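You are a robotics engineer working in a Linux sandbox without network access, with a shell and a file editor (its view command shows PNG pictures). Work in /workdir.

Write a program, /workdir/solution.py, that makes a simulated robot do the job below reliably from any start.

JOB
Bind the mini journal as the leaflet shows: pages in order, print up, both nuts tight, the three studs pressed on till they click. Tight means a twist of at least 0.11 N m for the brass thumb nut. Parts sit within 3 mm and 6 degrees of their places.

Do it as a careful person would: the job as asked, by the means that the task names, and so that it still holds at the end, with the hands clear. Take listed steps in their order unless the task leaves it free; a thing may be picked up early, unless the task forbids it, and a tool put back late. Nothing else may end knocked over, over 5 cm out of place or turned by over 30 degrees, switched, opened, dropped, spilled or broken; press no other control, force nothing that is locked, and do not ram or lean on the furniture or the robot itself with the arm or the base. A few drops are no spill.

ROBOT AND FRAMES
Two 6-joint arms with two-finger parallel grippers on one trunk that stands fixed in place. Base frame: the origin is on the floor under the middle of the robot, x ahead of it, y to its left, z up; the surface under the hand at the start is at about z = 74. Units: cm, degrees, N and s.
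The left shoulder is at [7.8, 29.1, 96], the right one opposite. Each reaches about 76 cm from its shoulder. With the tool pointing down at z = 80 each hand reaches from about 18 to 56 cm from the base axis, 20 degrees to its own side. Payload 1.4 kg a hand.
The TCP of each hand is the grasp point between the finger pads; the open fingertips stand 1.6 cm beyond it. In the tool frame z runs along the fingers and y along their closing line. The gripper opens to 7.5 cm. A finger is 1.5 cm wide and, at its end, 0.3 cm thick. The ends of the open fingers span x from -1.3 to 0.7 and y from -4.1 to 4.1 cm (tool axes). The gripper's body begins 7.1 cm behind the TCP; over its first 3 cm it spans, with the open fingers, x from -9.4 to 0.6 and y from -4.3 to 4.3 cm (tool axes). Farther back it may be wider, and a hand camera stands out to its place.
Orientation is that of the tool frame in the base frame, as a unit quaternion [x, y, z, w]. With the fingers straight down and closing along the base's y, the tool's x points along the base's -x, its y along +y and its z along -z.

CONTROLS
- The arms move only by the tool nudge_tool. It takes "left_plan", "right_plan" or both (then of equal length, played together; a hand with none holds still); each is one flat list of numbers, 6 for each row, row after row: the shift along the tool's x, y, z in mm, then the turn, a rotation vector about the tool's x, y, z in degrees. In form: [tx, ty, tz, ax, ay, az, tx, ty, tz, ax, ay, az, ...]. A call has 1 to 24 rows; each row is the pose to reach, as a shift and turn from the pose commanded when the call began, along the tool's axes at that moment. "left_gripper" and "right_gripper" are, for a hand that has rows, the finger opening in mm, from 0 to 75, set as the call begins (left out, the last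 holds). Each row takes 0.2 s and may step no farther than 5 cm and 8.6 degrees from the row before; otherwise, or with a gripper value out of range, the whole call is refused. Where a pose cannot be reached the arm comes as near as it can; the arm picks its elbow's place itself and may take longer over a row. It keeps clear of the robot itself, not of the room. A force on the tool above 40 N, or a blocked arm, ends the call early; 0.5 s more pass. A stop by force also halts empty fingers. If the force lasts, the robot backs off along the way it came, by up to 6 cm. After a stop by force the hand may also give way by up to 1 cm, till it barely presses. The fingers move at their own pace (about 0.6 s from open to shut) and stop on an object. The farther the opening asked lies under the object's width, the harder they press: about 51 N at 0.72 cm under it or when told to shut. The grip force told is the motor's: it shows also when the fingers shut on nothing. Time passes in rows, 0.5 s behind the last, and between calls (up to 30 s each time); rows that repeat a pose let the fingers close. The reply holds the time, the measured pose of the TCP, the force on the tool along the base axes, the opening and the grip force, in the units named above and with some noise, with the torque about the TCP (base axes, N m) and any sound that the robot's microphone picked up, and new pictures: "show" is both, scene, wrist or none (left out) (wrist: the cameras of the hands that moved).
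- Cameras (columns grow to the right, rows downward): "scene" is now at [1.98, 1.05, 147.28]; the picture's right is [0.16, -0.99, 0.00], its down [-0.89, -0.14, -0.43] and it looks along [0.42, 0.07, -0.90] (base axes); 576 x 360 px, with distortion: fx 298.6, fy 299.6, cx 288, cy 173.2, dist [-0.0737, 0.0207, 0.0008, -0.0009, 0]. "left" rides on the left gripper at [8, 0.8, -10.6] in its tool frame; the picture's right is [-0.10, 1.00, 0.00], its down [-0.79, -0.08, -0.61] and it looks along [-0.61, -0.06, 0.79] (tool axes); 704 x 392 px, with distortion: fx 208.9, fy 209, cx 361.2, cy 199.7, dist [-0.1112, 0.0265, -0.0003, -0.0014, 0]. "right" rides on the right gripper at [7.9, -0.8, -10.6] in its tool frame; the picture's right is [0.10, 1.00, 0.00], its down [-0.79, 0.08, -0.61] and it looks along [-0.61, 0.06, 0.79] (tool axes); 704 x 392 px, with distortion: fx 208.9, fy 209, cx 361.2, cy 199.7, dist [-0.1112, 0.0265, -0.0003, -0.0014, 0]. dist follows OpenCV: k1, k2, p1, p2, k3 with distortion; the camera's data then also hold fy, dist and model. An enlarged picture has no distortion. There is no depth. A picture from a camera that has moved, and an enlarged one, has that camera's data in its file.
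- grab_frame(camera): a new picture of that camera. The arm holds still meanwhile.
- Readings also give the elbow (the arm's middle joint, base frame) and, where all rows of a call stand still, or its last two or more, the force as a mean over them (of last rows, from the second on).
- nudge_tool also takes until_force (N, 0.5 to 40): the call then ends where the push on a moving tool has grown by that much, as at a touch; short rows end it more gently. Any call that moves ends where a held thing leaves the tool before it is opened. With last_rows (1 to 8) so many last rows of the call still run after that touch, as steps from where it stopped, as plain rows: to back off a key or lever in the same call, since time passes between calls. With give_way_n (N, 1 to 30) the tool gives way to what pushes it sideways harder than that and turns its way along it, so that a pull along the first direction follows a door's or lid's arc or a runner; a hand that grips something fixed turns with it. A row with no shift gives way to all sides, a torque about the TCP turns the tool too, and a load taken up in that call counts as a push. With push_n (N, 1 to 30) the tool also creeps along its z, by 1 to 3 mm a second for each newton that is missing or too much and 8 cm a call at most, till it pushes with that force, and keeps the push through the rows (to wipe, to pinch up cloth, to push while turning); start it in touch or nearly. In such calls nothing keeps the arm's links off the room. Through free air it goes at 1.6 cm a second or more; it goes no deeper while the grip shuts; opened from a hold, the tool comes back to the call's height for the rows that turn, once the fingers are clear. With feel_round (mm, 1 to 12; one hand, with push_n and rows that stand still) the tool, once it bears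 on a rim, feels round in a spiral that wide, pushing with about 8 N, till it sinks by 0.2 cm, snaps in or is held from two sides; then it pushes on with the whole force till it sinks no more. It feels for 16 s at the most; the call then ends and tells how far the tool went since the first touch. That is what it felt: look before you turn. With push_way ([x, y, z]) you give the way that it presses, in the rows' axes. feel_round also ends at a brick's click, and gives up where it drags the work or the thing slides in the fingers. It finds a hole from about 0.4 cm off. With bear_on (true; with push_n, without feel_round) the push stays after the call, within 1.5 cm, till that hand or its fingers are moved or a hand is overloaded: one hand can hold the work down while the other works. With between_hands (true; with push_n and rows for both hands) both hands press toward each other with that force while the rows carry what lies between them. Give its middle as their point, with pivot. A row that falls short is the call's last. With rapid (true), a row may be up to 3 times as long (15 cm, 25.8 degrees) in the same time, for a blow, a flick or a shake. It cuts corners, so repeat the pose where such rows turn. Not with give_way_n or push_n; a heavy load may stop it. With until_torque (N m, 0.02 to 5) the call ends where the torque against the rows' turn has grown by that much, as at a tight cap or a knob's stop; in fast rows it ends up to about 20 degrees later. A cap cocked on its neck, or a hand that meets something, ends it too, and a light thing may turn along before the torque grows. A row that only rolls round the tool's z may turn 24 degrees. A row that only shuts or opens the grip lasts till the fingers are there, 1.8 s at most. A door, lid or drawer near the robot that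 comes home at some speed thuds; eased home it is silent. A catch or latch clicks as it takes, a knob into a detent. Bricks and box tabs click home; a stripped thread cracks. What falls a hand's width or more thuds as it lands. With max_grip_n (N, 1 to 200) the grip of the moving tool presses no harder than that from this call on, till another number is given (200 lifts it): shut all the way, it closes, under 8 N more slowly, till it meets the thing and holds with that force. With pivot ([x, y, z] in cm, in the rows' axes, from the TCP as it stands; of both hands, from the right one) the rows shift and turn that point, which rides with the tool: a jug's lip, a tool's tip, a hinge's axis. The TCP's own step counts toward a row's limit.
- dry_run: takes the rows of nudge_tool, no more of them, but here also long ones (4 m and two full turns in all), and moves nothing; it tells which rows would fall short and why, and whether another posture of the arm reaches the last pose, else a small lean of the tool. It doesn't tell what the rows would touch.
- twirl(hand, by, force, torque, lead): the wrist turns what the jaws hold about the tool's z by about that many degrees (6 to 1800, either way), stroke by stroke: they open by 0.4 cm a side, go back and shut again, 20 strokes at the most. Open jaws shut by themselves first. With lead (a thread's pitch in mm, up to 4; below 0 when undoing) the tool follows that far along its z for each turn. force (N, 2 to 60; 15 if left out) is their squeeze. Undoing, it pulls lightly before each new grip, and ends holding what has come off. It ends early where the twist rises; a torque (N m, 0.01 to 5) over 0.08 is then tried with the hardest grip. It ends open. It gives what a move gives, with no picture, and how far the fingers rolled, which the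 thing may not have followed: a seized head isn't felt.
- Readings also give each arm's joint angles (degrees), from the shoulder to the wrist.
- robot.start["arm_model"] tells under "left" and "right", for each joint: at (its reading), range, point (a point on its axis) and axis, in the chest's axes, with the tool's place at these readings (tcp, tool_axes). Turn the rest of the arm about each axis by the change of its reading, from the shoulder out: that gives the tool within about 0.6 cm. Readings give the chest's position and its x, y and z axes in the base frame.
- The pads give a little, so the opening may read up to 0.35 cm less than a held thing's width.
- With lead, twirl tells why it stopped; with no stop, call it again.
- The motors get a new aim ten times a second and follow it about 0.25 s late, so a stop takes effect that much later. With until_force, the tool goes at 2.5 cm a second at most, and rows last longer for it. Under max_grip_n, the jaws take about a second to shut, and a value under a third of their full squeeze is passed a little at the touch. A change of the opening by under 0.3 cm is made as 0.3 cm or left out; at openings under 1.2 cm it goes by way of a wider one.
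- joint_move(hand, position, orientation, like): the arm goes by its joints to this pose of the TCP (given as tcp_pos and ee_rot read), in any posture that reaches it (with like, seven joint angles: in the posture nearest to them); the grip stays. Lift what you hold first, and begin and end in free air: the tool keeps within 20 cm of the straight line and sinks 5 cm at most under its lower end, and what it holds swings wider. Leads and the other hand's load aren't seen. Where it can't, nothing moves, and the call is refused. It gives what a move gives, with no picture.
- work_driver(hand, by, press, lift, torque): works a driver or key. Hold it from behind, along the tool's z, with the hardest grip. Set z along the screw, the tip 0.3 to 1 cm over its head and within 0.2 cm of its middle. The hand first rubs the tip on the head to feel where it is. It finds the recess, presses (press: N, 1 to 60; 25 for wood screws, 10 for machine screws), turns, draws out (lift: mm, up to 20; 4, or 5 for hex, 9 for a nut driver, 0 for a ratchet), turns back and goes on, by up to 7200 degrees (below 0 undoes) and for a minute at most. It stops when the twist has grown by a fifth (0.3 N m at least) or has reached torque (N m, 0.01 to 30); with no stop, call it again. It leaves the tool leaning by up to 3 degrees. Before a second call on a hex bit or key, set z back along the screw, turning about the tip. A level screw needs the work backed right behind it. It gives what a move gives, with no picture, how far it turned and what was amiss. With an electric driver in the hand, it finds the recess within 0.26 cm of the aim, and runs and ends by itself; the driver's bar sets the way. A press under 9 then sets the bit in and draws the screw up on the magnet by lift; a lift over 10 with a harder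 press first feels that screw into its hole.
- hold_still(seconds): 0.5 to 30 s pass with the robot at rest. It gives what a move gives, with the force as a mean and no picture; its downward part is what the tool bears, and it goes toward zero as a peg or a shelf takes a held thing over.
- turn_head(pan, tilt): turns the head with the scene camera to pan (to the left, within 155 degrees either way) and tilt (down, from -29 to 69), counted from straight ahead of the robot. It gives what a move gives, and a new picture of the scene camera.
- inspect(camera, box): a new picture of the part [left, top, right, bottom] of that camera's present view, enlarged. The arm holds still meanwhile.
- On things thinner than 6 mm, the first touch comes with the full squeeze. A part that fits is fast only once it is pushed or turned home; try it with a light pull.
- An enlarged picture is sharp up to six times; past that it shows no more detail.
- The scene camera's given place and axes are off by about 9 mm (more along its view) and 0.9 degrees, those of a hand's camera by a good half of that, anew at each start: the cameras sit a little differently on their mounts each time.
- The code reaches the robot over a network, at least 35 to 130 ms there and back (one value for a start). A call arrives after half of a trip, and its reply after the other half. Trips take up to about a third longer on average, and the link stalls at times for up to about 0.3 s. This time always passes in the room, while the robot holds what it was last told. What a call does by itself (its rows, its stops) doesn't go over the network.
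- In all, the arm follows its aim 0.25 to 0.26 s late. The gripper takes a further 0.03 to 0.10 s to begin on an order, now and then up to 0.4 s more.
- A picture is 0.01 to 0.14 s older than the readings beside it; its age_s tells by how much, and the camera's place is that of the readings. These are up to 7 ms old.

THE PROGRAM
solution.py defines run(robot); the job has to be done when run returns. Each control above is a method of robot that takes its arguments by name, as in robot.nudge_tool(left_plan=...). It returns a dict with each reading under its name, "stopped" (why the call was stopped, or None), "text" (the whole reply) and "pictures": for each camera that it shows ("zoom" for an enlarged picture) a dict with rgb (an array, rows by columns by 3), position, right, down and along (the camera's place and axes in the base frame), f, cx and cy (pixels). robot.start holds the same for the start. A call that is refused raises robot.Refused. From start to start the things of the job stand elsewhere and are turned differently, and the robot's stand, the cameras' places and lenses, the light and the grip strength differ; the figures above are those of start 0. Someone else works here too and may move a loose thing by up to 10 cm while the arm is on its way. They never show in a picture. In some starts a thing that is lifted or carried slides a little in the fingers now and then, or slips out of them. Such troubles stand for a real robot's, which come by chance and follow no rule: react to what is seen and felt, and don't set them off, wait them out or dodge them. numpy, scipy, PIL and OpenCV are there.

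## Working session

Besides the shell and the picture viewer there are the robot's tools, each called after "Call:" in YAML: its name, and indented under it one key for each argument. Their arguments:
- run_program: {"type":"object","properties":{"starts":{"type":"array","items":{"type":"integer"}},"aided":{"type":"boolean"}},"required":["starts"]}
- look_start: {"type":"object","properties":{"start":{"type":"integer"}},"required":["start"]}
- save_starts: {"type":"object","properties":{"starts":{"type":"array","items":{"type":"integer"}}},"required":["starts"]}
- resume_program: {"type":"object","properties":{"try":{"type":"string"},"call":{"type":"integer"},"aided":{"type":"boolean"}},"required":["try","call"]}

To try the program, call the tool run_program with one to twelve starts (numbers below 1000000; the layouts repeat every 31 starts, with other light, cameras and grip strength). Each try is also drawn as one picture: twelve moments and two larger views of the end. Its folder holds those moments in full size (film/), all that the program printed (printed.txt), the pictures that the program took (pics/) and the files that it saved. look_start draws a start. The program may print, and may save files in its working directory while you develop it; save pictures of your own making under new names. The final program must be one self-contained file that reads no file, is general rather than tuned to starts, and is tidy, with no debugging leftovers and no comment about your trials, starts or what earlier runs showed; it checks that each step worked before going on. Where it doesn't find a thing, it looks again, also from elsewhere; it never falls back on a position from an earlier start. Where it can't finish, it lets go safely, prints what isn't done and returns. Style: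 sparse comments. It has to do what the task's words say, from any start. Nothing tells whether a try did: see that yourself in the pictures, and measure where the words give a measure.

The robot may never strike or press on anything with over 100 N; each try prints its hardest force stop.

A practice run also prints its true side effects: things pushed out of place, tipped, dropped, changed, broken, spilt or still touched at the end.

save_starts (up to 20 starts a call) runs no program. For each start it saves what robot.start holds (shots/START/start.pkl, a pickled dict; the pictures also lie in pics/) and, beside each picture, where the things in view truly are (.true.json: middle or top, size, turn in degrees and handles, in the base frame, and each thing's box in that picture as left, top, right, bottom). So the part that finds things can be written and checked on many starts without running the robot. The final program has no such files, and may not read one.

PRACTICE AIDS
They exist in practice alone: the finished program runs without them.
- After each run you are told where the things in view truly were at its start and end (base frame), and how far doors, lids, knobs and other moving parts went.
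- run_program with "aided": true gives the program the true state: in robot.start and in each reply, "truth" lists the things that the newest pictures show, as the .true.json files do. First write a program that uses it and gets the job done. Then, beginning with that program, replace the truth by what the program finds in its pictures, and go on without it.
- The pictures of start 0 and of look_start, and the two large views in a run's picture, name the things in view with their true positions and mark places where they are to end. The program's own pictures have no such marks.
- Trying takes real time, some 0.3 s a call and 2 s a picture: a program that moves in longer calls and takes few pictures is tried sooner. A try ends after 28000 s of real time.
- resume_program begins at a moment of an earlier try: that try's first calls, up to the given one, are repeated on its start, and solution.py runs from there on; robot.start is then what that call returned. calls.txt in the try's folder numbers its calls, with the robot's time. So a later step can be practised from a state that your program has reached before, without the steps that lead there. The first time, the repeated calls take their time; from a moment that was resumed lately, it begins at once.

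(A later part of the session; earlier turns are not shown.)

```bash
cd /workdir && cat src/a_base.py src/b_view.py src/c_hand.py
```

```text
"""Binds the mini journal.

Lengths are in cm. The world frame is the cutting mat's: its origin lies under the middle of the
jig, x runs along the spine, y toward the spine. The mat's grid tells each camera where it is.
"""
import itertools

import cv2
import numpy as np
from scipy.spatial.transform import Rotation

TABLE_Z, MAT_Z, RAIL_Z, BOARD_Z, POST_Z = 74.0, 74.9, 75.7, 78.14, 81.1
MAT_HALF, JIG_HALF = np.array([15.0, 38.0]), np.array([7.0, 4.8])
GRID = 2.0
POST_X, POST_Y, PEG_Y = 3.6, 1.9, -1.0
TIP, REACH, PAD = 1.6, 1.76, 0.6
DOWN = np.diag([-1.0, 1.0, -1.0])
UP = np.array([0.0, 0.0, 1.0])


class Trouble(Exception):
    pass


def turn(vector):
    return Rotation.from_rotvec(np.radians(vector)).as_matrix()


def angles(matrix):
    return np.degrees(Rotation.from_matrix(matrix).as_rotvec())


def frame(position, rotation=np.eye(3)):
    T = np.eye(4)
    T[:3, :3], T[:3, 3] = rotation, position
    return T


def tool(position, lean=0.0, yaw=0.0):
    """Fingers down, leaning away from the camera's side by lean."""
    return frame(position, turn([0, 0, yaw]) @ turn([0, -lean, 0]) @ DOWN)


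def moved(T, step):
    """Shifts a pose by step[:3] and turns it about its own origin by step[3:], in outer axes."""
    return frame(T[:3, 3] + step[:3], turn(step[3:]) @ T[:3, :3])


def raised(T, by):
    return frame(T[:3, 3] + by * UP, T[:3, :3])


def gap(A, B):
    """The step that takes B to A."""
    return np.r_[A[:3, 3] - B[:3, 3], angles(A[:3, :3] @ B[:3, :3].T)]


def carry(T, points):
    return np.asarray(points, float) @ T[:3, :3].T + T[:3, 3]


def gauge(points, tolerance, about):
    """Rows that turn a step about a point into the shifts of other points, in tolerances."""
    rows = [np.c_[np.eye(3), np.radians(np.cross(np.eye(3), p - about)).T] for p in np.atleast_2d(points)]
    return np.vstack([r / np.asarray(tolerance)[:, None] for r in rows])


def best_step(misses, weight, off, sigma):
    """The step that best cancels misses(step), of which large ones count little, and off, in sigmas."""
    step = np.zeros(len(off))
    e = misses(step)
    E = np.array([misses(0.01 * nudge) - e for nudge in np.eye(len(off))]).T / 0.01
    for _ in range(20):
        W = E.T * weight ** 2 / (1 + (e + E @ step) ** 2)
        step = -np.linalg.solve(W @ E + np.diag(sigma ** -2.0), W @ e + off / sigma ** 2)
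    return step


def unit(v):
    return v / np.maximum(np.linalg.norm(v, axis=-1, keepdims=True), 1e-9)


def within(points, half):
    return (np.abs(np.asarray(points)[..., :2]) < half).all(-1)


def heading(v):
    return np.degrees(np.arctan2(v[1], v[0]))


def tilt(T):
    return np.degrees(np.arccos(np.clip(T[2, 2], -1, 1)))


inv = np.linalg.inv
norm = np.linalg.norm


class View:
    """A picture with its lens and its pose: told is as the robot gives it, T in the world."""

    def __init__(self, picture):
        self.rgb = picture["rgb"].astype(np.float32)
        self.f = np.array([picture["f"], picture.get("fy", picture["f"])])
        self.c = np.array([picture["cx"], picture["cy"]]) - 0.5
        self.dist = np.array(picture.get("dist", np.zeros(5)), float)
        axes = np.array([picture["right"], picture["down"], picture["along"]]).T
        self.told = frame(picture["position"], Rotation.from_matrix(axes).as_matrix())
        self.T = self.told
        self.size = np.array(self.rgb.shape[1::-1])
        self.grey, self.support = None, 0

    def bend(self, xy):
        k1, k2, p1, p2 = self.dist[:4]
        x, y = xy[..., 0], xy[..., 1]
        r = x * x + y * y
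        g = 1 + k1 * r + k2 * r * r
        return np.stack([x * g + 2 * p1 * x * y + p2 * (r + 2 * x * x),
                         y * g + p1 * (r + 2 * y * y) + 2 * p2 * x * y], -1)

    def project(self, points, T=None):
        T = self.T if T is None else T
        local = (np.asarray(points, float) - T[:3, 3]) @ T[:3, :3]
        xy = np.clip(local[..., :2] / np.maximum(local[..., 2:], 1e-2), -20, 20)
        return (self.bend(xy) if self.dist.any() else xy) * self.f + self.c

    def ray(self, pixels, T=None):
        T = self.T if T is None else T
        xy = bent = (np.asarray(pixels, float) - self.c) / self.f
        for _ in range(25 if self.dist.any() else 0):
            xy = xy + 0.8 * (bent - self.bend(xy))
        return np.concatenate([xy, np.ones_like(xy[..., :1])], -1) @ T[:3, :3].T

    def on_level(self, pixels, z, T=None):
        T = self.T if T is None else T
        d = self.ray(pixels, T)
        return T[:3, 3] + d * (z - T[2, 3]) / np.minimum(d[..., 2:], -1e-3)

    def inside(self, pixels, margin=3):
        return ((pixels > margin) & (pixels < self.size - 1 - margin)).all(-1)

    def sample(self, pixels, image=None):
        image = self.rgb if image is None else image
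        uv = np.clip(pixels, -9, 9999).astype(np.float32).reshape(len(pixels), -1, 2)
        out = cv2.remap(image, uv[..., 0], uv[..., 1], cv2.INTER_LINEAR)
        return out.reshape(pixels.shape[:-1] + image.shape[2:])

    def plan(self, z, xs, ys):
        """The level z seen from above: rows along xs, columns along ys."""
        X, Y = np.meshgrid(xs, ys, indexing="ij")
        return self.sample(self.project(np.stack([X, Y, np.full_like(X, z)], -1)))


def grid_pieces():
    middles = [(x, y, MAT_Z, 0) for x in range(-14, 15, 2) for y in range(-35, 36, 2)]
    middles += [(x, y, MAT_Z, 1) for y in range(-36, 37, 2) for x in range(-13, 14, 2)]
    middles = np.array(middles)
    return middles[:, :3], middles[:, 3].astype(int)


GRID_MIDDLES, GRID_AXES = grid_pieces()


def grid_marks(view, span):
    """Finds pieces of grid line within span of where they are expected.

    Gives their pixels, the world axis across each, their contrast and pixels per cm across them.
    """
    uv = view.project(GRID_MIDDLES)
    across, along = np.eye(3)[GRID_AXES], np.eye(3)[1 - GRID_AXES]
    way = unit(view.project(GRID_MIDDLES + 0.1 * along) - uv)
    side = 10 * (view.project(GRID_MIDDLES + 0.1 * across) - uv)
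    scale = np.abs(way[:, 0] * side[:, 1] - way[:, 1] * side[:, 0])
    depth = unit(GRID_MIDDLES - view.T[:3, 3]) @ view.T[:3, 2]
    keep = view.inside(uv) & (depth > 0.5) & (scale > 4.5)
    if keep.sum() < 8:
        raise Trouble("the mat is out of view")
    middles, axes, across, along, scale = (a[keep] for a in (GRID_MIDDLES, GRID_AXES, across, along, scale))
    blur = np.maximum(0.9 / scale, 0.035)
    count = 61 if span > 0.6 else 31
    t = np.linspace(-1, 1, count) * (span + 2.5 * blur)[:, None]
    s = np.linspace(-0.85, 0.85, 18)
    patch = view.sample(view.project(middles[:, None, None] + t[:, :, None, None] * across[:, None, None]
                                     + s[None, None, :, None] * along[:, None, None]))
    light = np.log(patch.mean(-1) + 3)
    tint = np.log(patch.mean(2) + 3)
    tint -= tint.mean(-1, keepdims=True)
    level = light.mean((1, 2))
    plain = (np.ptp(cv2.blur(light.reshape(-1, 18), (3, 1)).reshape(light.shape), axis=(1, 2)) < 0.65) & (level > 3)
    u = (t[:, :, None] - t[:, None, :]) / blur[:, None, None]
    bell = np.exp(-u * u / 2)
    bell /= bell.sum(2, keepdims=True)
    hat = bell * ((bell * u * u).sum(2, keepdims=True) - u * u)
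    ridge = (hat * light.mean(2)[:, None, :]).sum(2)
    ridge[np.abs(t) > span] = -1
    rows, i = np.arange(len(t)), np.clip(ridge.argmax(1), 1, count - 2)
    before, peak, after = ridge[rows, i - 1], ridge[rows, i], ridge[rows, i + 1]
    good = plain & (before > -1) & (after > -1) & (peak > 0.006)
    if good.sum() < 8:
        raise Trouble("the mat's grid doesn't show")
    good &= np.abs(tint - np.median(tint[good].mean(1), 0)).max((1, 2)) < 0.08
    good &= np.abs(level - np.median(level[good] if good.any() else level)) < 0.5
    if good.sum() < 8:
        raise Trouble("the mat's grid doesn't show")
    view.grey = np.median(patch[good].mean((1, 2)), 0)
    offset = t[rows, i] + 0.5 * (before - after) / np.minimum(before - 2 * peak + after, -1e-9) * (t[:, 1] - t[:, 0])
    pixels = view.project(middles + offset[:, None] * across)
    return pixels[good], axes[good], peak[good], scale[good]


def grid_misses(view, marks, T):
    spot = view.on_level(marks[0], MAT_Z, T)[np.arange(len(marks[1])), marks[1]]
    return spot - GRID * np.round(spot / GRID), spot


def grid_fit(view, marks, T, prior, sigma, noise, use=None):
    _, axes, contrast, scale = marks
    miss, spot = grid_misses(view, marks, T)
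    use = np.ones(len(axes), bool) if use is None else use
    lines, rays, rows = (spot - miss)[use], view.ray(marks[0][use], np.eye(4)), np.arange(use.sum())
    weight = (np.sqrt(np.minimum(contrast / 0.04, 1)) / np.maximum(noise, np.maximum(0.3 / scale, 0.009)))[use]

    def misses(step):
        C = moved(T, step)
        d = rays @ C[:3, :3].T
        return weight * ((C[:3, 3] + d * (MAT_Z - C[2, 3]) / np.minimum(d[:, 2:], -1e-3))[rows, axes[use]] - lines)

    for _ in range(2):
        T = moved(T, best_step(misses, 1.0, gap(T, prior), sigma))
    return T


def grid_lock(view, marks, seed, sigma):
    """Locks onto the grid in a patch about seed and grows the patch."""
    spots = view.on_level(marks[0], MAT_Z)
    reach = norm(spots - seed, axis=1)
    miss, _ = grid_misses(view, marks, view.T)
    shift = np.zeros(6)
    for axis in (0, 1):
        weight = np.minimum(marks[2], 0.04) * np.exp(-(reach / 4) ** 2) * (marks[1] == axis)
        shift[axis] = -np.angle((weight * np.exp(2j * np.pi * miss / GRID)).sum()) * GRID / (2 * np.pi)
    T = start = moved(view.T, shift)
    for radius in (4.5, 7, 10, 15, 25, 99):
        T = grid_fit(view, marks, T, start, sigma, 0.1, reach < radius)
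    return T, (np.abs(grid_misses(view, marks, T)[0]) < 0.15).sum()


def bold_line_votes(view, marks, axis):
    """Every fifth line is bolder: the evidence for each of the five ways the lock may lie."""
    miss, spot = grid_misses(view, marks, view.T)
    use = (np.abs(miss) < 0.03 + 0.6 / marks[3]) & (marks[1] == axis)
    index, strength = np.round(spot[use] / GRID).astype(int), np.log(marks[2][use])
    places = view.on_level(marks[0][use], MAT_Z)
    beside = (norm(places[:, None] - places[None], axis=2) < 4.7) & (index[:, None] != index[None])
    excess = np.array([s - np.median(strength[b]) if b.sum() > 1 else np.nan for s, b in zip(strength, beside)])
    votes = np.zeros(5)
    for line in np.unique(index):
        values = excess[(index == line) & ~np.isnan(excess)]
        if len(values):
            votes[line % 5] += min(len(values), 5) * (np.clip(np.median(values), 0, 0.8) - 0.35)
    return votes


def bold_line_shift(view, marks, expected, doubt):
    off, shift = (expected - view.on_level(view.size / 2, MAT_Z))[:2], np.zeros(6)
    for axis in (0, 1):
        votes = bold_line_votes(view, marks, axis)
        shift[axis] = GRID * max(range(-2, 3), key=lambda k: votes[-k % 5]
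                                 - 1.5 * np.log1p(((k * GRID - off[axis]) / (doubt + 0.5)) ** 2))
    return shift


def grid_guess(view, sigma):
    """The best of a few locks that start where the grid shows richest."""
    marks = grid_marks(view, 1.0)
    spots = view.on_level(marks[0], MAT_Z)
    near = np.exp(-(norm(spots[:, None] - spots[None], axis=2) / 4) ** 2) * np.minimum(marks[2], 0.04)
    rich = np.minimum(near @ (marks[1] == 0), near @ (marks[1] == 1))
    best, most = view.T, 0
    for _ in range(4):
        seed = spots[rich.argmax()]
        rich[norm(spots - seed, axis=1) < 5] = 0
        T, count = grid_lock(view, marks, seed, sigma)
        if count > most:
            best, most = T, count
        if most > 0.8 * len(spots):
            break
    return best


def locate(view, doubt=0.5, tilt=2.0):
    """Sets view.T from the mat's grid; it is off by about doubt (cm) and tilt (degrees) before."""
    prior, sigma = view.T, np.r_[[doubt] * 3, [tilt] * 3]
    expected = view.on_level(view.size / 2, MAT_Z)
    found = []
    for search in (False, True):
        view.T = prior
        try:
            if search:
                view.T = grid_guess(view, sigma + [0.5, 0.5, 0.5, 0, 0, 0])
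            for span, noise in ((0.45, 0.1), (0.25, 0.03)):
                marks = grid_marks(view, span)
                view.T = grid_fit(view, marks, view.T, view.T if search else prior, sigma, noise)
            view.T = moved(view.T, bold_line_shift(view, marks, expected, doubt))
            marks = grid_marks(view, 0.16)
        except Trouble:
            continue
        view.T = grid_fit(view, marks, view.T, view.T, sigma, 0.0)
        good = np.abs(grid_misses(view, marks, view.T)[0]) < 0.015 + 0.4 / marks[3]
        support = min((good & (marks[1] == axis)).sum() for axis in (0, 1))
        strain = norm(gap(view.T, prior) / sigma)
        if support >= 5 and good.mean() > 0.7 and strain < 9:
            found.append((good.sum() - strain ** 2, support, view.T))
            if doubt < 1 and support >= 12 and good.mean() > 0.9 and strain < 2:
                break
    if not found:
        view.T = prior
        raise Trouble("the mat's grid doesn't fit the picture")
    _, view.support, view.T = max(found, key=lambda f: f[0])
    return view


JOINTS = [0, 1, 3, 4, 5, 6]
JOINT_SCATTER = np.array([0.14, 0.18, 0.18, 0.2, 0.18, 0.18])
LAGS = np.array([[-0.26, -1.15, -0.5, -0.38, -0.47, -0.4], [0.26, 0.85, 0.35, 0.38, 0.45, 0.4]])
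LAG_SPREAD = np.array([0.2, 0.8, 0.6, 0.4, 0.35, 0.35])
JOINT_SETS = [np.array(s, bool) for s in itertools.product((0, 1), repeat=6) if any(s)]
STIFFNESS = np.array([1.4, 1.4, 1.4, 0.17, 0.17, 0.17])
ERROR_SIZES = np.array([2.0] * 6 + [1.0] * 3 + [0.5] * 3 + [0.6] * 3 + [1.0] * 3)


class Hand:
    """One arm. It learns its joints' friction from the readings and its true pose from the pictures."""

    def __init__(self, robot, side):
        self.robot, self.side, self.sign = robot, side, 1 if side == "left" else -1
        model = robot.start["arm_model"][side]
        chest = frame(robot.start["chest position"], np.array(robot.start["chest axes"]).T)
        self.zero = np.array(model["at"])[JOINTS]
        self.limits = np.array(model["range"])[JOINTS].T
        self.points = carry(chest, np.array(model["point"])[JOINTS])
        self.axes = unit(np.array(model["axis"])[JOINTS] @ chest[:3, :3].T)
        self.home = frame(carry(chest, model["tcp"]),
                          Rotation.from_matrix(chest[:3, :3] @ np.array(model["tool_axes"]).T).as_matrix())
        self.lens = View(robot.start["pictures"][side])
        self.told_mount = inv(self.home) @ self.lens.told
        self.mount = self.told_mount.copy()
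        self.world = np.eye(4)
        self.lag = LAGS.copy()
        self.forget()
        self.hear(robot.start)
        self.aim, self.synced = self.told, False

    def forget(self):
        self.normal, self.evidence = np.diag(ERROR_SIZES ** -2), np.zeros(len(ERROR_SIZES))
        self.error, self.rest = np.zeros(len(ERROR_SIZES)), np.zeros(6)
        self.seen_at = self.learnt_at = self.grey = None

    def hear(self, reply):
        self.reply = reply
        self.q = np.array(reply[self.side + "_joint angles"])[JOINTS]
        self.told = frame(reply[self.side + "_tcp_pos"], self.chain(self.q)[0][:3, :3])
        self.width = reply[self.side + "_grip_width"]
        return reply

    def chain(self, q):
        """The tool's pose, its Jacobian (cm and degrees per degree) and the joints' places."""
        R, t, axes, points = np.eye(3), np.zeros(3), [], []
        turns = Rotation.from_rotvec(self.axes * np.radians(q - self.zero)[:, None]).as_matrix()
        for axis, point, Q in zip(self.axes, self.points, turns):
            axes.append(R @ axis)
            points.append(R @ point + t)
            t, R = R @ (point - Q @ point) + t, R @ Q
        T, axes, points = frame(t, R) @ self.home, np.array(axes), np.array(points)
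        return T, np.vstack([np.radians(np.cross(axes, T[:3, 3] - points)).T, axes.T]), points

    def error_terms(self, q):
        T, J, points = self.chain(q)
        out = unit((T[:3, 3] - points[0]) * [1, 1, 0])
        sag = J[:, 1:4] * ((T[:3, 3] - points[1:4]) @ out) / 40
        swing = np.vstack([np.radians(np.cross(np.eye(3), T[:3, 3] - points[1])).T, np.eye(3)])
        return T, J, np.hstack([J, np.eye(6)[:, :3], swing, np.vstack([np.zeros((3, 3)), T[:3, :3]]), sag])

    def true_at(self, q, told=None):
        """The true pose in the world at these joint readings, and the Jacobian in the world's axes."""
        T, J, terms = self.error_terms(q)
        error = terms @ self.error
        if self.seen_at is not None:
            error = error + self.rest * np.exp(-(norm(T[:3, 3] - self.seen_at[:3, 3]) / 20) ** 2)
        return self.world @ moved(T if told is None else told, error), np.kron(np.eye(2), self.world[:3, :3]) @ J

    @property
    def pose(self):
        return self.true_at(self.q, self.told)[0]

    @property
    def shoulder(self):
        return carry(self.world, self.points[0])

    def bearing(self, point):
        return heading(np.asarray(point)[:2] - self.shoulder[:2])

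    def nearest(self, goal, q=None, margin=1.0, bend=5.0):
        """The joint readings that come nearest to a true pose, and by how much they miss it."""
        low, high = self.limits[0] + margin, self.limits[1] - margin
        low[2] = bend
        if q is None:
            swing = heading(carry(inv(self.world), goal[:3, 3]) - self.points[0])
            roll = (heading((inv(self.world) @ goal)[:2, 1]) - 90 - swing + 180) % 360 - 180
            q = np.clip([swing * self.axes[0, 2], 50, 60, 60, 90, roll * self.axes[5, 2]], low, high)
        weight = np.array([1, 1, 1, 0.35, 0.35, 0.35])
        for _ in range(30):
            T, J = self.true_at(q)
            miss, J = weight * gap(goal, T), weight[:, None] * J
            if norm(miss) < 0.004:
                break
            J = J * ~np.where(J.T @ miss < 0, q <= low, q >= high)
            step = np.linalg.solve(J.T @ J + 2e-5 * np.eye(6), J.T @ miss)
            q, before = np.clip(q + step * min(1, 25 / max(np.abs(step).max(), 1e-9)), low, high), q
            if np.abs(q - before).max() < 0.005:
                break
        return q, norm(miss)

    def elbow(self, goal, margin=4.0):
        """How far the elbow is bent at a pose, 0 where it is out of reach."""
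        if norm(goal[:2, 3] - self.shoulder[:2]) > 73 or self.sign * (self.shoulder[1] - goal[1, 3]) > 47:
            return 0
        q, miss = self.nearest(goal, margin=margin)
        return q[2] if miss < 0.02 else 0

    def send(self, aims, opening=None, **options):
        if opening is not None:
            options[self.side + "_gripper"] = float(np.clip(10 * opening, 0, 75))
        rows = [self.aim]
        for T in aims:
            start, step = rows[-1], gap(T, rows[-1])
            count = int(max(norm(step[:3]) / 4.8, norm(step[3:]) / 8.3)) + 1
            rows += [moved(start, step * k / count) for k in range(1, count + 1)]
        for first in range(1, len(rows), 24):
            steps = [inv(self.aim) @ T for T in rows[first:first + 24]]
            plan = [float(v) for S in steps for v in (*10 * S[:3, 3], *angles(S[:3, :3]))]
            reply = self.hear(self.robot.nudge_tool(**{self.side + "_plan": plan}, **options))
            self.aim = self.aim @ steps[-1]
            if reply["stopped"] or "out of reach" in reply["text"] or "push_n" in options:
                self.aim, self.synced = self.told, False
                break
        return reply

    def follow(self, path, learn=True, **options):
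        """Leads the joints along path, each ahead of it by its friction's dead band.

        The give-way mode tracks most closely. The last row puts each joint in the middle of its
        band, where it doesn't creep.
        """
        aims, way, since, start = [], np.zeros(6), self.q, self.q
        for q in path:
            going = np.abs(q - since) > 0.04
            way, since = np.where(going, np.sign(q - since), way), np.where(going, q, since)
            aims.append(self.chain(q + self.lag.mean(0) + way * np.ptp(self.lag, axis=0) / 2)[0])
        self.send(aims + [aims[-1], self.chain(q + self.lag.mean(0))[0]], give_way_n=30, **options)
        if self.reply["stopped"] and "torque grew" not in self.reply["stopped"]:
            raise Trouble(f"the {self.side} hand was stopped: {self.reply['stopped']}")
        for j in np.nonzero((np.abs(q - start) > 0.1) & (way == np.sign(q - start)) & self.synced & learn)[0]:
            change = 0.25 * np.clip(q[j] - self.q[j], -0.5, 0.5)
            if abs(self.q[j] - start[j]) < 0.05:
                change = way[j] * max(abs(change), 0.08)
            self.lag[int(way[j] > 0), j] += change
        self.lag = np.clip(self.lag, LAGS - LAG_SPREAD, LAGS + LAG_SPREAD)

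    def line(self, q, goal, pace, slack=0.1):
        at = self.true_at(q)[0]
        step, path = gap(goal, at), []
        count = int(np.ceil(max(norm(step[:3]) / pace, norm(step[3:]) / 6, 1e-6)))
        for share in np.arange(1, count + 1) / count:
            q, miss = self.nearest(moved(at, share * step), q)
            if miss > slack:
                raise Trouble(f"the {self.side} hand can't get there")
            path.append(q)
        return path

    def arrive(self, path, **options):
        before = path[-2] if len(path) > 1 else self.q
        self.follow(path[:-1] + [0.35 * before + 0.65 * path[-1], path[-1]], **{"learn": len(path) < 7, **options})

    def go(self, *goals, pace=2.5, slack=0.1, **options):
        """Moves through the goals in straight lines, at most pace cm a row."""
        path = [self.q]
        for goal in goals:
            path += self.line(path[-1], goal, pace, slack)
        self.arrive(path[1:], **options)

    def travel(self, goal, lift, **options):
        """Rises, crosses by the joints and comes down to goal; lift tells how far a pose has to be raised."""
        path = self.line(self.q, raised(self.pose, lift(self.pose)), 1.5, 9)
        over = self.nearest(raised(goal, lift(goal)))[0]
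        count = int(np.max(np.abs(over - path[-1]) / [3.5, 4, 6, 6, 6, 6])) + 2
        for q in np.linspace(path[-1], over, count)[1:]:
            T = self.true_at(q)[0]
            path.append(self.nearest(raised(T, lift(T)), q)[0])
        self.arrive(path + self.line(path[-1], goal, 2.0, 9), **options)

    def dip_way(self):
        """The step of the tool for each cm that the shoulder alone lowers it, and the shoulder's turn."""
        column = self.true_at(self.q)[1][:, 1]
        return column / -column[2], np.eye(6)[1] / -column[2]

    def dip(self, by):
        """Lowers the tool by the shoulder alone, so that the other joints stay stuck where they are."""
        self.follow([self.q + self.dip_way()[1] * d for d in np.linspace(0, by, int(abs(by) / 0.25) + 2)[1:]], False)

    def bear(self, q, point, forces):
        """Presses straight down at point with these forces in turn, by winding the joints' springs from q."""
        T, J = self.true_at(q)
        give = (np.degrees(J[:3].T @ -UP) + J[3:].T @ np.cross(point - T[:3, 3], -UP)) / 100 / STIFFNESS
        return self.send([self.chain(q + self.lag.mean(0) + give * force)[0] for force in forces], give_way_n=30)

    def settle(self, goal, measure, tries=12):
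        """Corrects, with as few joints as will do, till measure @ (what is left of the way) is under 1."""
        for _ in range(tries):
            T, J = self.true_at(self.q, self.told)
            miss, J = measure @ gap(goal, T), measure @ J
            if norm(miss) < 1:
                return True
            best, least = None, np.inf
            for use in JOINT_SETS:
                step = np.zeros(6)
                step[use] = np.linalg.solve(J[:, use].T @ J[:, use] + 0.05 * np.eye(use.sum()), J[:, use].T @ miss)
                cost = norm(miss - J @ step) ** 2 + 0.5 * norm(J[:, use] * JOINT_SCATTER[use]) ** 2
                if cost < least:
                    best, least = step, cost
            self.follow([self.q + best])
        return False

    def sync(self, goal=None):
        """A joint move in free air to a pose as read, after which the commanded pose is known exactly."""
        goal = self.told if goal is None else goal
        try:
            self.hear(self.robot.joint_move(hand=self.side, position=goal[:3, 3].tolist(),
                                            orientation=Rotation.from_matrix(goal[:3, :3]).as_quat().tolist(),
                                            like=np.insert(self.q, 2, 0).tolist()))
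        except self.robot.Refused:
            return False
        self.aim, self.synced = goal, True
        return True

    def grip(self, opening, force=None):
        self.send([self.aim], opening=opening, **({"max_grip_n": force} if force else {}))
        return self.width

    def picture(self, points, width):
        """An enlarged picture around points, at least width pixels of the camera's view wide."""
        uv = np.clip(self.lens.project(np.atleast_2d(points), self.pose @ self.mount), 0, self.lens.size)
        shape = self.lens.size / self.lens.size[0]
        half = shape * min(max(width, 1.15 * (np.ptp(uv, axis=0) / shape).max()), 520) / 2
        middle = np.clip((uv.min(0) + uv.max(0)) / 2, half, self.lens.size - half)
        box = [int(round(v)) for v in (*(middle - half), *(middle + half))]
        view = View(self.robot.inspect(camera=self.side, box=box)["pictures"]["zoom"])
        self.told = view.told @ inv(self.told_mount)
        view.T, view.grey = self.pose @ self.mount, self.grey
        return view

    def look(self, points, width=380):
        """A picture whose pose, and with it the hand's, is taken from the mat's grid."""
        view = self.picture(points, width)
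        away = 99 if self.seen_at is None else norm(gap(self.told, self.seen_at) * [1, 1, 1, 0.3, 0.3, 0.3])
        try:
            locate(view, *((0.3, 1.0) if away < 6 else (0.6, 2.0) if away < 99 else (1.6, 4.0)))
        except Trouble:
            if self.seen_at is None:
                raise
            view.grey, view.support = self.grey, 0
            return view
        self.grey = view.grey
        error = gap(inv(self.world) @ view.T @ inv(self.mount), self.told)
        terms = self.error_terms(self.q)[2]
        if self.learnt_at is None or norm(gap(self.told, self.learnt_at) * [1, 1, 1, 0.3, 0.3, 0.3]) > 3:
            weighted = terms.T / np.array([0.12] * 3 + [0.17] * 3) ** 2
            self.normal, self.evidence = self.normal + weighted @ terms, self.evidence + weighted @ error
            self.error, self.learnt_at = np.linalg.solve(self.normal, self.evidence), self.told
        self.rest, self.seen_at = error - terms @ self.error, self.told
        return view

    def fingertips(self, views):
        """Finds the camera's true place on the gripper from the open fingertips, dark in all the views."""
        view, half = views[0], self.width / 2 + 0.1
        light = cv2.GaussianBlur(np.max([v.rgb.max(2) for v in views], 0), (0, 0), 1.2)
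        rays = []
        for sign in (-1, 1):
            tip, root = view.project([[0.6, sign * half, TIP], [-0.3, sign * (half + 0.2), -1.5]], self.told_mount)
            way = unit(root - tip)
            s, t = np.arange(-110.0, 130), np.arange(-90.0, 91)
            pixels = tip + s[:, None, None] * way + t[None, :, None] * np.array([way[1], -way[0]])
            patch = np.where(view.inside(pixels, 0), view.sample(pixels, light), np.nan)
            dark, bright = np.nanpercentile(patch[-40:], 25), np.nanpercentile(patch[:90], 50)
            mask = (patch < dark + 0.5 * min(bright - dark, dark + 30)).astype(np.uint8)
            mask = cv2.morphologyEx(mask, cv2.MORPH_OPEN, np.ones((3, 3), np.uint8))
            labels = cv2.connectedComponents(mask)[1]
            rows, columns = np.nonzero(labels == np.bincount(labels.ravel(), minlength=2)[1:].argmax() + 1)
            if bright < 1.4 * dark or len(rows) < 1500 or (rows < rows.min() + 12).sum() > 330:
                raise Trouble("a fingertip doesn't show")
            apex = pixels[rows.min(), 0] + columns[rows < rows.min() + 4].mean() * np.array([way[1], -way[0]])
            rays.append(view.ray(apex, self.told_mount))
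        both = np.c_[-rays[0], rays[1]]
        depth = np.linalg.lstsq(both, [0, 2 * half, 0], rcond=None)[0]
        place = np.array([0.6, 0, TIP]) - (rays[0] * depth[0] + rays[1] * depth[1]) / 2
        if norm(both @ depth - [0, 2 * half, 0]) > 0.25 or norm(place - self.told_mount[:3, 3]) > 3:
            raise Trouble("the fingertips don't fit the camera")
        self.mount = frame(place, self.told_mount[:3, :3])
```

```bash
cd /workdir && cat src/c_search.py src/d_things.py src/g_room.py
```

```text
BENCH = np.array([[-20.0, -46.0], [22.0, 46.0]])


def lattice(low, high, step):
    xs, ys = (np.arange(a, b + step / 2, step) for a, b in zip(low, high))
    return xs, ys, np.stack(np.meshgrid(xs, ys, indexing="ij"), -1)


def find_mat(view):
    """The world frame in the base frame: a grey mat on a lighter table, the dark jig and its light board in the middle."""
    spots = lattice(-MAT_HALF - 3, MAT_HALF + 3, 0.5)[2]
    mat = within(spots, MAT_HALF - 0.5) & ~within(spots, JIG_HALF + [3, 1])
    regions = [~within(spots, MAT_HALF + 1), mat, mat & within(spots, [15, 9]),
               within(spots, JIG_HALF) & ~within(spots, [9, 3.6]), within(spots, [5, 2.5])]
    xs, ys, _ = lattice([5, -75], [90, 75], 0.5)
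    best, world = 0.01, None
    for yaw in range(-12, 13, 2):
        R = frame([0, 0, 0], turn([0, 0, yaw]))
        view.T = inv(R) @ view.told
        plan = view.plan(MAT_Z + 1, xs, ys) + 1
        light, tinted = plan.mean(-1), plan.min(-1) < 0.7 * plan.max(-1)
        for grey in np.geomspace(50, 160, 8):
            same = (np.abs(np.log(light / grey)) < 0.22) & ~tinted
            kinds = [light > 1.25 * grey, same, same, light < 0.8 * grey, light > 1.15 * grey]
            score = np.prod([0.05 + cv2.matchTemplate(kind.astype(np.float32), (region / region.sum()).astype(np.float32), cv2.TM_CCORR)
                             for kind, region in zip(kinds, regions)], axis=0)
            i, j = np.unravel_index(score.argmax(), score.shape)
            if score[i, j] > best:
                best, world = score[i, j], R @ frame([xs[i] - spots[0, 0, 0], ys[j] - spots[0, 0, 1], 0])
    if world is None:
        raise Trouble("the mat doesn't show")
    return world


def tones(rgb, grey):
    return np.log((rgb + 8) / (grey + 8))


def circle(radius, z, count=40):
    a = np.arange(count) * 2 * np.pi / count
    return np.c_[radius * np.cos(a), radius * np.sin(a), np.full(count, z)]


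def edges_near(view, uv, out, span, like=None):
    """The edges within span pixels of uv along out, where like falls if it is given, and their weights."""
    k = np.arange(-2 * span - 6, 2 * span + 7) / 2
    beside = np.array([[-1.3], [0], [1.3]]) * (out[:, ::-1] * [1, -1])[:, None, None]
    profile = view.sample(uv[:, None, None] + k[:, None, None] * out[:, None, None] + beside).mean(2)
    rise = norm(profile[:, 8:-4] - profile[:, 4:-8], axis=2) / view.grey.mean()
    score = np.sqrt(rise) * np.exp(-0.5 * (k[6:-6] / span) ** 2)
    if like is None:
        score *= 0.5 * (rise > 0.06)
    else:
        likes = like(profile)
        score *= likes[:, :-12] * (1.02 - likes[:, 12:])
    score = score[:, 1:-1] * (rise[:, 1:-1] >= rise[:, :-2]) * (rise[:, 1:-1] > rise[:, 2:])
    rows, i = np.arange(len(uv)), score.argmax(1)
    before, peak, after = rise[rows, i], rise[rows, i + 1], rise[rows, i + 2]
    offset = k[i + 7] + 0.25 * (before - after) / np.minimum(before - 2 * peak + after, -1e-9)
    weight = np.minimum(score[rows, i] / 0.25, 1) * (score[rows, i] > 0.04) * view.inside(uv, span + 4)
    return uv + (offset * (weight > 0))[:, None] * out, weight


class Thing:
    """Something whose pose T is fitted to its edges in pictures.

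    Its marks are, for each piece of edge: its point, how that may swell, the number of its edge,
    the way out of it in the picture, and the pixel and weight of the edge found there.
    """

    T = None

    def fit(self, views, prior, sigma, start=None):
        """The pose, and the share of its edges that the pictures bear out."""
        T = prior if start is None else start
        for reach, noise, give in ((0.4, 3.5, 0.2), (0.3, 2.0, 0.2), (0.18, 1.1, 0.6), (0.11, 0.6, 1), (0.09, 0.5, 1)):
            spans = [int(np.clip(reach * view.f[0] / norm(T[:3, 3] - view.T[:3, 3]), 3, 25)) for view in views]
            marks = [self.marks(view, T, span, reach < 0.15) for view, span in zip(views, spans)]
            edge, weight = (np.concatenate([m[i] for m in marks]) for i in (2, 5))
            swells = np.ones(marks[0][1].shape[2])

            def misses(step):
                pose = moved(T, step[:6])
                return np.concatenate([((view.project(carry(pose, points + swell @ step[6:])) - found) * out).sum(1)
                                       for view, (points, swell, _, out, found, _) in zip(views, marks)]) / noise

            step = best_step(misses, 0.7 * weight, np.r_[gap(T, prior), 0 * swells], np.r_[sigma, give * swells])
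            good = (np.abs(misses(step)) < 2.8) & (weight > 0)
            T = moved(T, step[:6])
        return T, self.sureness(np.bincount(edge, good, 6) / np.maximum(np.bincount(edge, minlength=6), 1))

    def find(self, views, prior, sigma, spread):
        """The pose within sigma of prior or, if the pictures speak against that, within spread."""
        T, sureness = self.fit(views, prior, sigma)
        strained = norm(gap(T, prior) / sigma) > 4.5
        if sureness < 0.85 or strained:
            fits = [self.fit(views, prior, spread, start) for start in [T] + self.search(views[0], prior, spread)]
            best = max(fits, key=lambda fit: fit[1])
            if strained or best[1] > sureness + 0.07:
                T, sureness = best
        self.sure = sureness  #D
        if sureness < 0.45:
            raise Trouble(f"the {self.name} isn't where it was expected")
        return T


class Sheet(Thing):
    """A page, the cover or the strip. Its frame lies in the middle of its top, y toward the spine."""

    def __init__(self, name, width, length, colour, thickness=0.16, margin=0.9):
        self.name, self.width, self.length, self.thickness = name, width, length, thickness
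        self.colour = np.array(colour)
        self.holes = np.array([[x, width / 2 - margin, 0] for x in (-POST_X, POST_X)])
        self.shell = np.array([[x * length / 2, y * width / 2, 0] for x in (-1, 1) for y in (-1, 1)])
        xs = np.linspace(0.4 - length / 2, length / 2 - 0.4, 30)
        ys = np.linspace(0.35 - width / 2, width / 2 - 0.35, int(3 * width) + 2)
        edges = [(np.array([[x, s * width / 2, 0] for x in xs]), np.tile([0, s, 0], (len(xs), 1))) for s in (-1, 1)]
        edges += [(np.array([[s * length / 2, y, 0] for y in ys]), np.tile([s, 0, 0], (len(ys), 1))) for s in (-1, 1)]
        edges += [(hole + circle(0.3, 0, 16), -circle(1, 0, 16)) for hole in self.holes]
        self.points, self.normals = (np.vstack(a) for a in zip(*edges))
        self.edge = np.concatenate([[i] * len(e[0]) for i, e in enumerate(edges)])
        sides, along = np.eye(6)[self.edge, :4], np.where(self.edge < 2, *(self.points[:, :2] / self.shell[-1, :2]).T)
        vague = 0.025 if thickness < 0.2 else 0.06
        self.swell = self.normals[:, :, None] * np.c_[vague * sides, vague / 2 * sides * along[:, None], 0.03 * (self.edge > 3)][:, None]
        self.face = np.array([[x, y, 0] for x in 0.9 * xs for y in np.linspace(-0.3, 0.3, 5) * width])

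    def like(self, tone, colour=None):
        """How well tones match its colour, from 0 to 1, with allowance for shade."""
        colour = self.colour if colour is None else colour
        light = tone.mean(-1) - colour.mean()
        hue = norm(tone - colour - light[..., None], axis=-1) / (0.05 + 0.25 * norm(colour - colour.mean()))
        return np.exp(-0.5 * hue ** 2 - 0.5 * (light / np.where(light < 0, 0.55, 0.25)) ** 2)

    def marks(self, view, T, span, fine):
        seen = np.median(tones(view.sample(view.project(carry(T, self.face))), view.grey), 0)
        colour = seen if self.like(seen) > 0.3 else self.colour
        points, normals = carry(T, self.points), self.normals @ T[:3, :3].T
        uv = view.project(points)
        out = unit(view.project(points + 0.02 * np.cross(T[:3, 2], normals)) - uv)[:, ::-1] * [1, -1]
        out *= np.sign((out * (view.project(points + 0.02 * normals) - uv)).sum(1, keepdims=True))
        found = edges_near(view, uv, out, span, lambda rgb: self.like(tones(rgb, view.grey), colour))
        return self.points, self.swell, self.edge, out, *found

    def search(self, view, T, spread):
        """Tries poses scattered about T for those whose outline best frames the sheet's colour."""
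        like = cv2.GaussianBlur(self.like(tones(view.rgb, view.grey)).astype(np.float32), (0, 0), 1.5)
        random, mean, spread = np.random.default_rng(0), np.zeros(6), np.array(spread, float)
        for reach in (0.7, 0.55, 0.4, 0.3, 0.2, 0.14):
            steps = mean + spread * random.standard_normal((600, 6))
            depth = np.where(self.edge < 4, reach, min(reach, 0.25))[:, None]
            local = np.vstack([self.points - depth * self.normals, self.points + depth * self.normals]) @ T[:3, :3].T
            points = np.einsum("nij,kj->nki", turn(steps[:, 3:]), local) + T[:3, 3] + steps[:, None, :3]
            inner, outer = np.split(view.sample(view.project(points), like), 2, axis=1)
            best = steps[np.argsort((outer - inner).mean(1))[:25]]
            mean, spread = best.mean(0), 0.15 * spread + best.std(0)
        return [moved(T, best[0]) @ frame([x, 0, 0]) for x in (0, -0.3, 0.3)]

    @staticmethod
    def sureness(shares):
        return shares.mean()

    def spot(self, views, others):
        """The place, clear of the jig, where its colour best fills its outline, or None."""
        xs, ys, spots = lattice(*BENCH, 0.25)
        near = lattice([-7, -7], [7, 7], 0.25)[2]
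        half, best, pose = self.shell[-1, :2], 0.22, None
        for view in views:
            like = self.like(tones(view.plan(RAIL_Z, xs, ys), view.grey)).astype(np.float32)
            like[within(spots, JIG_HALF + [1.5, 0.5])] = 0
            for yaw in range(-90, 90, 6):
                local = near @ turn([0, 0, yaw])[:2, :2]
                inside, around = within(local, half - 0.1), within(local, half + 1.2) & ~within(local, half + 0.3)
                score = cv2.filter2D(like, -1, inside / inside.sum() - around / around.sum(), borderType=cv2.BORDER_CONSTANT)
                i, j = np.unravel_index(score.argmax(), score.shape)
                if score[i, j] > best:
                    best, pose = score[i, j], frame([xs[i], ys[j], RAIL_Z + self.thickness], turn([0, 0, yaw]))
        self.score = best  #D
        return pose

    def top_at(self, points):
        local = carry(inv(self.T), points)
        return within(local, self.shell[-1, :2] + 0.05) * (points[:, 2] - local[:, 2])


class Round(Thing):
    """A nut, stud, post or peg. Its frame lies in its middle, z along its axis toward its top.

    shape lists the rings (radius, z) that make its outline, lines the rings that show on its ends.
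    """

    def __init__(self, name, hue, shape, lines=()):
        self.name, self.hue, self.lines = name, np.array(hue) - 1 / 3, lines
        self.shell = np.vstack([circle(*ring) for ring in shape])
        self.radius, self.height = self.shell[:, 0].max(), np.ptp(self.shell[:, 2])
        self.width = 2 * self.radius
        self.waist = np.linspace(*[z for radius, z in shape if radius == self.radius], 9)[:, None] * UP

    def like(self, rgb, grey):
        """How well pixels match its hue, from 0 to 1, whatever their brightness."""
        c = rgb / grey
        c = (c - c.mean(-1, keepdims=True)) / (c.sum(-1, keepdims=True) + 0.15)
        share = c @ self.hue / (self.hue @ self.hue)
        off = norm(c - share[..., None] * self.hue, axis=-1) / norm(self.hue) / np.maximum(share, 0.3)
        return np.clip(share / 0.35 - 0.9, 0, 1) * np.exp(-(off / 0.36) ** 4)

    def outline(self, view, T, count=60):
        uv = view.project(carry(T, self.shell))
        hull = cv2.convexHull(uv.astype(np.float32), returnPoints=False)[:, 0]
        hull = np.r_[hull, hull[0]]
        sides = np.diff(uv[hull], axis=0)
        run = np.r_[0, np.cumsum(norm(sides, axis=1))]
        at = (np.arange(count) + 0.5) / count * run[-1]
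        points = np.stack([np.interp(at, run, c) for c in self.shell[hull].T], 1)
        return points, unit(sides[np.searchsorted(run, at) - 1][:, ::-1] * [1, -1])

    def marks(self, view, T, span, fine):
        points, out = self.outline(view, T)
        found = edges_near(view, view.project(carry(T, points)), out, span, lambda rgb: self.like(rgb, view.grey))
        marks, eye = [(points, np.zeros(len(out), int), out, *found)], unit(carry(inv(T), view.T[:3, 3]))
        for i, (radius, z) in enumerate(self.lines, 1):
            if fine and eye[2] * np.sign(z) > 0.25:
                points = circle(radius, z, int(16 + 20 * radius))
                uv = view.project(carry(T, points))
                out = unit((np.roll(uv, 1, 0) - np.roll(uv, -1, 0))[:, ::-1] * [1, -1])
                marks.append((points, np.full(len(out), i), out, *edges_near(view, uv, out, max(span // 2, 2))))
        points, *rest = (np.concatenate(a) for a in zip(*marks))
        return points, points[:, :, None] * 0.03, *rest

    @staticmethod
    def sureness(shares):
        return shares[0]

    def spot(self, views, others):
        """The place, clear of the jig and the others, where a blob best has its colour and size, or None."""
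        best, pose = np.inf, None
        for view in views:
            mask = cv2.GaussianBlur(self.like(view.rgb, view.grey).astype(np.float32), (0, 0), 1.0) > 0.5
            _, _, stats, middles = cv2.connectedComponentsWithStats(mask.astype(np.uint8))
            for (_, _, width, height, area), middle in zip(stats[1:], middles[1:]):
                place = view.on_level(middle, MAT_Z + self.height / 2)
                if not within(place, MAT_HALF):
                    place = view.on_level(middle, TABLE_Z + self.height / 2)
                hull = cv2.convexHull(view.project(self.shell + place).astype(np.float32))
                size = area / max(cv2.contourArea(hull), 1)
                spread = max(width, height) / max(np.ptp(hull, axis=0).max(), 1)
                free = ((place[:2] > BENCH[0]) & (place[:2] < BENCH[1])).all() and not within(place, JIG_HALF + [4, 0])
                free = free and not any(other.top_at(place[None]) for other in others)
                misfit = abs(np.log(size)) + abs(np.log(spread))
                if free and view.inside(middle, 8) and 0.3 < size < 1.6 and spread < 1.4 and misfit < best:
                    best, pose = misfit, frame(place)
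        self.score = best  #D
        return pose

    def top_at(self, points):
        return (norm(points[:, :2] - self.T[:2, 3], axis=1) < self.radius + 0.2) * carry(self.T, self.shell)[:, 2].max()


BRASS = (0.52, 0.37, 0.11)
POST = Round("post", BRASS, [(0.25, -0.5), (0.25, 0.35), (0.15, 0.5)], [(0.15, 0.5)])
PEG = Round("peg", BRASS, [(0.22, -0.18), (0.22, 0.09), (0.15, 0.18)], [(0.15, 0.18)])


def binding_order():
    """As the leaflet shows; the colours are logarithms against the mat's grey."""
    return [Sheet("red page", 5.6, 11.0, (0.57, -0.30, -0.45)),
            Sheet("yellow page", 5.45, 10.44, (0.72, 0.59, -0.28)),
            Sheet("blue page", 5.6, 11.0, (-0.18, 0.15, 0.53)),
            Sheet("brown page", 5.53, 10.63, (0.32, -0.01, -0.42), thickness=0.3),
            Sheet("pink page", 5.6, 11.0, (0.72, 0.35, 0.43)),
            Sheet("green page", 5.4, 10.2, (0.01, 0.38, -0.17)),
            Sheet("orange page", 5.56, 10.83, (0.69, 0.23, -0.53)),
            Sheet("purple page", 5.46, 10.45, (0.24, -0.12, 0.32)),
            Sheet("teal page", 5.6, 11.0, (-0.47, 0.21, 0.24)),
            Sheet("cover", 5.75, 11.15, (0.73, 0.69, 0.57), thickness=0.24, margin=0.97),
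            Sheet("spine strip", 1.8, 11.2, (-0.38, -0.56, -0.66))]


def nuts():
    shape, lines = [(0.68, -0.7), (0.89, -0.2), (0.89, 0.7)], [(0.89, 0.7), (0.26, 0.7), (0.68, -0.7), (0.26, -0.7)]
    return [Round(f"{place} nut", BRASS, shape, lines) for place in ("near", "far")]


def studs():
    """From the near peg to the far one, as the leaflet shows."""
    kinds = [("blue stud", 0.75, (0.22, 0.28, 0.5)), ("green stud", 0.85, (0.21, 0.49, 0.3)), ("red stud", 0.95, (0.61, 0.22, 0.17))]
    return [Round(name, hue, [(r - 0.05, -0.45), (r, -0.4), (r, 0.33), (r - 0.12, 0.45)], [(r - 0.22, 0.45), (0.26, -0.45)])
            for name, r, hue in kinds]


def ground(points, margin=0.12, jig=BOARD_Z):
    """The height of the fixed things under points: table, mat, rails, jig and the leaflet behind them."""
    points = np.asarray(points)
    x, y = points[..., 0], points[..., 1]
    rail = (np.abs(np.abs(np.abs(x) - 7.5) - 2.7) < 0.3 + margin) & (np.abs(y) > 9.9 - margin)
    rail &= (y < 36 + margin) & (y > np.where(x < 0, -26.9, -34.4) - margin)
    kinds = [(x > 25 + (points[..., 2] - TABLE_Z) / 5) & (np.abs(y) < 25),
             np.hypot(np.abs(x) - POST_X, y - POST_Y) < 0.25 + margin, within(points, np.array([6.3, 3.5]) + margin),
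             within(points, JIG_HALF + margin), rail, within(points, MAT_HALF + margin)]
    return np.select(kinds, [105, max(jig, POST_Z), jig, 75.9, RAIL_Z, MAT_Z], TABLE_Z)


def finger_points(opening):
    rise, across, side, out = np.array(list(itertools.product((0, 0.3, 0.7, 1.3, 2.5), np.linspace(0, 1, 5), (-1, 1), (0, 1)))).T
    return np.c_[PAD - across * (2 * PAD + rise), side * (opening / 2 + out * (0.35 + 0.22 * rise)), REACH - rise]


def body_points(hand):
    body = list(itertools.product((-9.4, -6, -3, 0.6), np.linspace(-4.5, 4.5, 7), (-7.1, -10.1)))
    return np.vstack([body, hand.mount[:3, 3] + list(itertools.product((-1.2, 1.2), repeat=3))])


def headroom(points, others, **options):
    """How far the lowest of the points stays above the fixed things and the others."""
    return (points[:, 2] - np.max([ground(points, **options)] + [thing.top_at(points) for thing in others], 0)).min()


def crossing_lift(points, floor):
    """How far points have to be raised to pass over floor, and higher over the jig."""
    away = norm(np.maximum(np.abs(points[:, :2]) - [8.5, 6.0], 0), axis=1)
    return max((np.maximum(floor, POST_Z + 2.2 - away) - points[:, 2]).max(), 0)


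def pinch(lean, yaw, low, shift=0.0):
    """The tool's pose about a point: the fingers' ends shift beyond it, their lowest corner low above it."""
    R = tool([0, 0, 0], lean, yaw)
    place = turn([0, 0, yaw]) @ [shift, 0, low + PAD * abs(np.sin(np.radians(lean)))]
    return frame(place - carry(R, [0, 0, REACH]), R[:3, :3])


def lowest(T):
    return carry(T, [[PAD, 0, REACH], [-PAD, 0, REACH]])[:, 2].min()


def on_pads(points):
    """The share of points, in the tool's frame, that lie well within the finger pads."""
    x, rise = points[:, 0], REACH - points[:, 2]
    return np.clip(np.min([PAD - x, rise, (x + PAD + rise) * 0.7], axis=0) / 0.2, 0, 1).mean()
```

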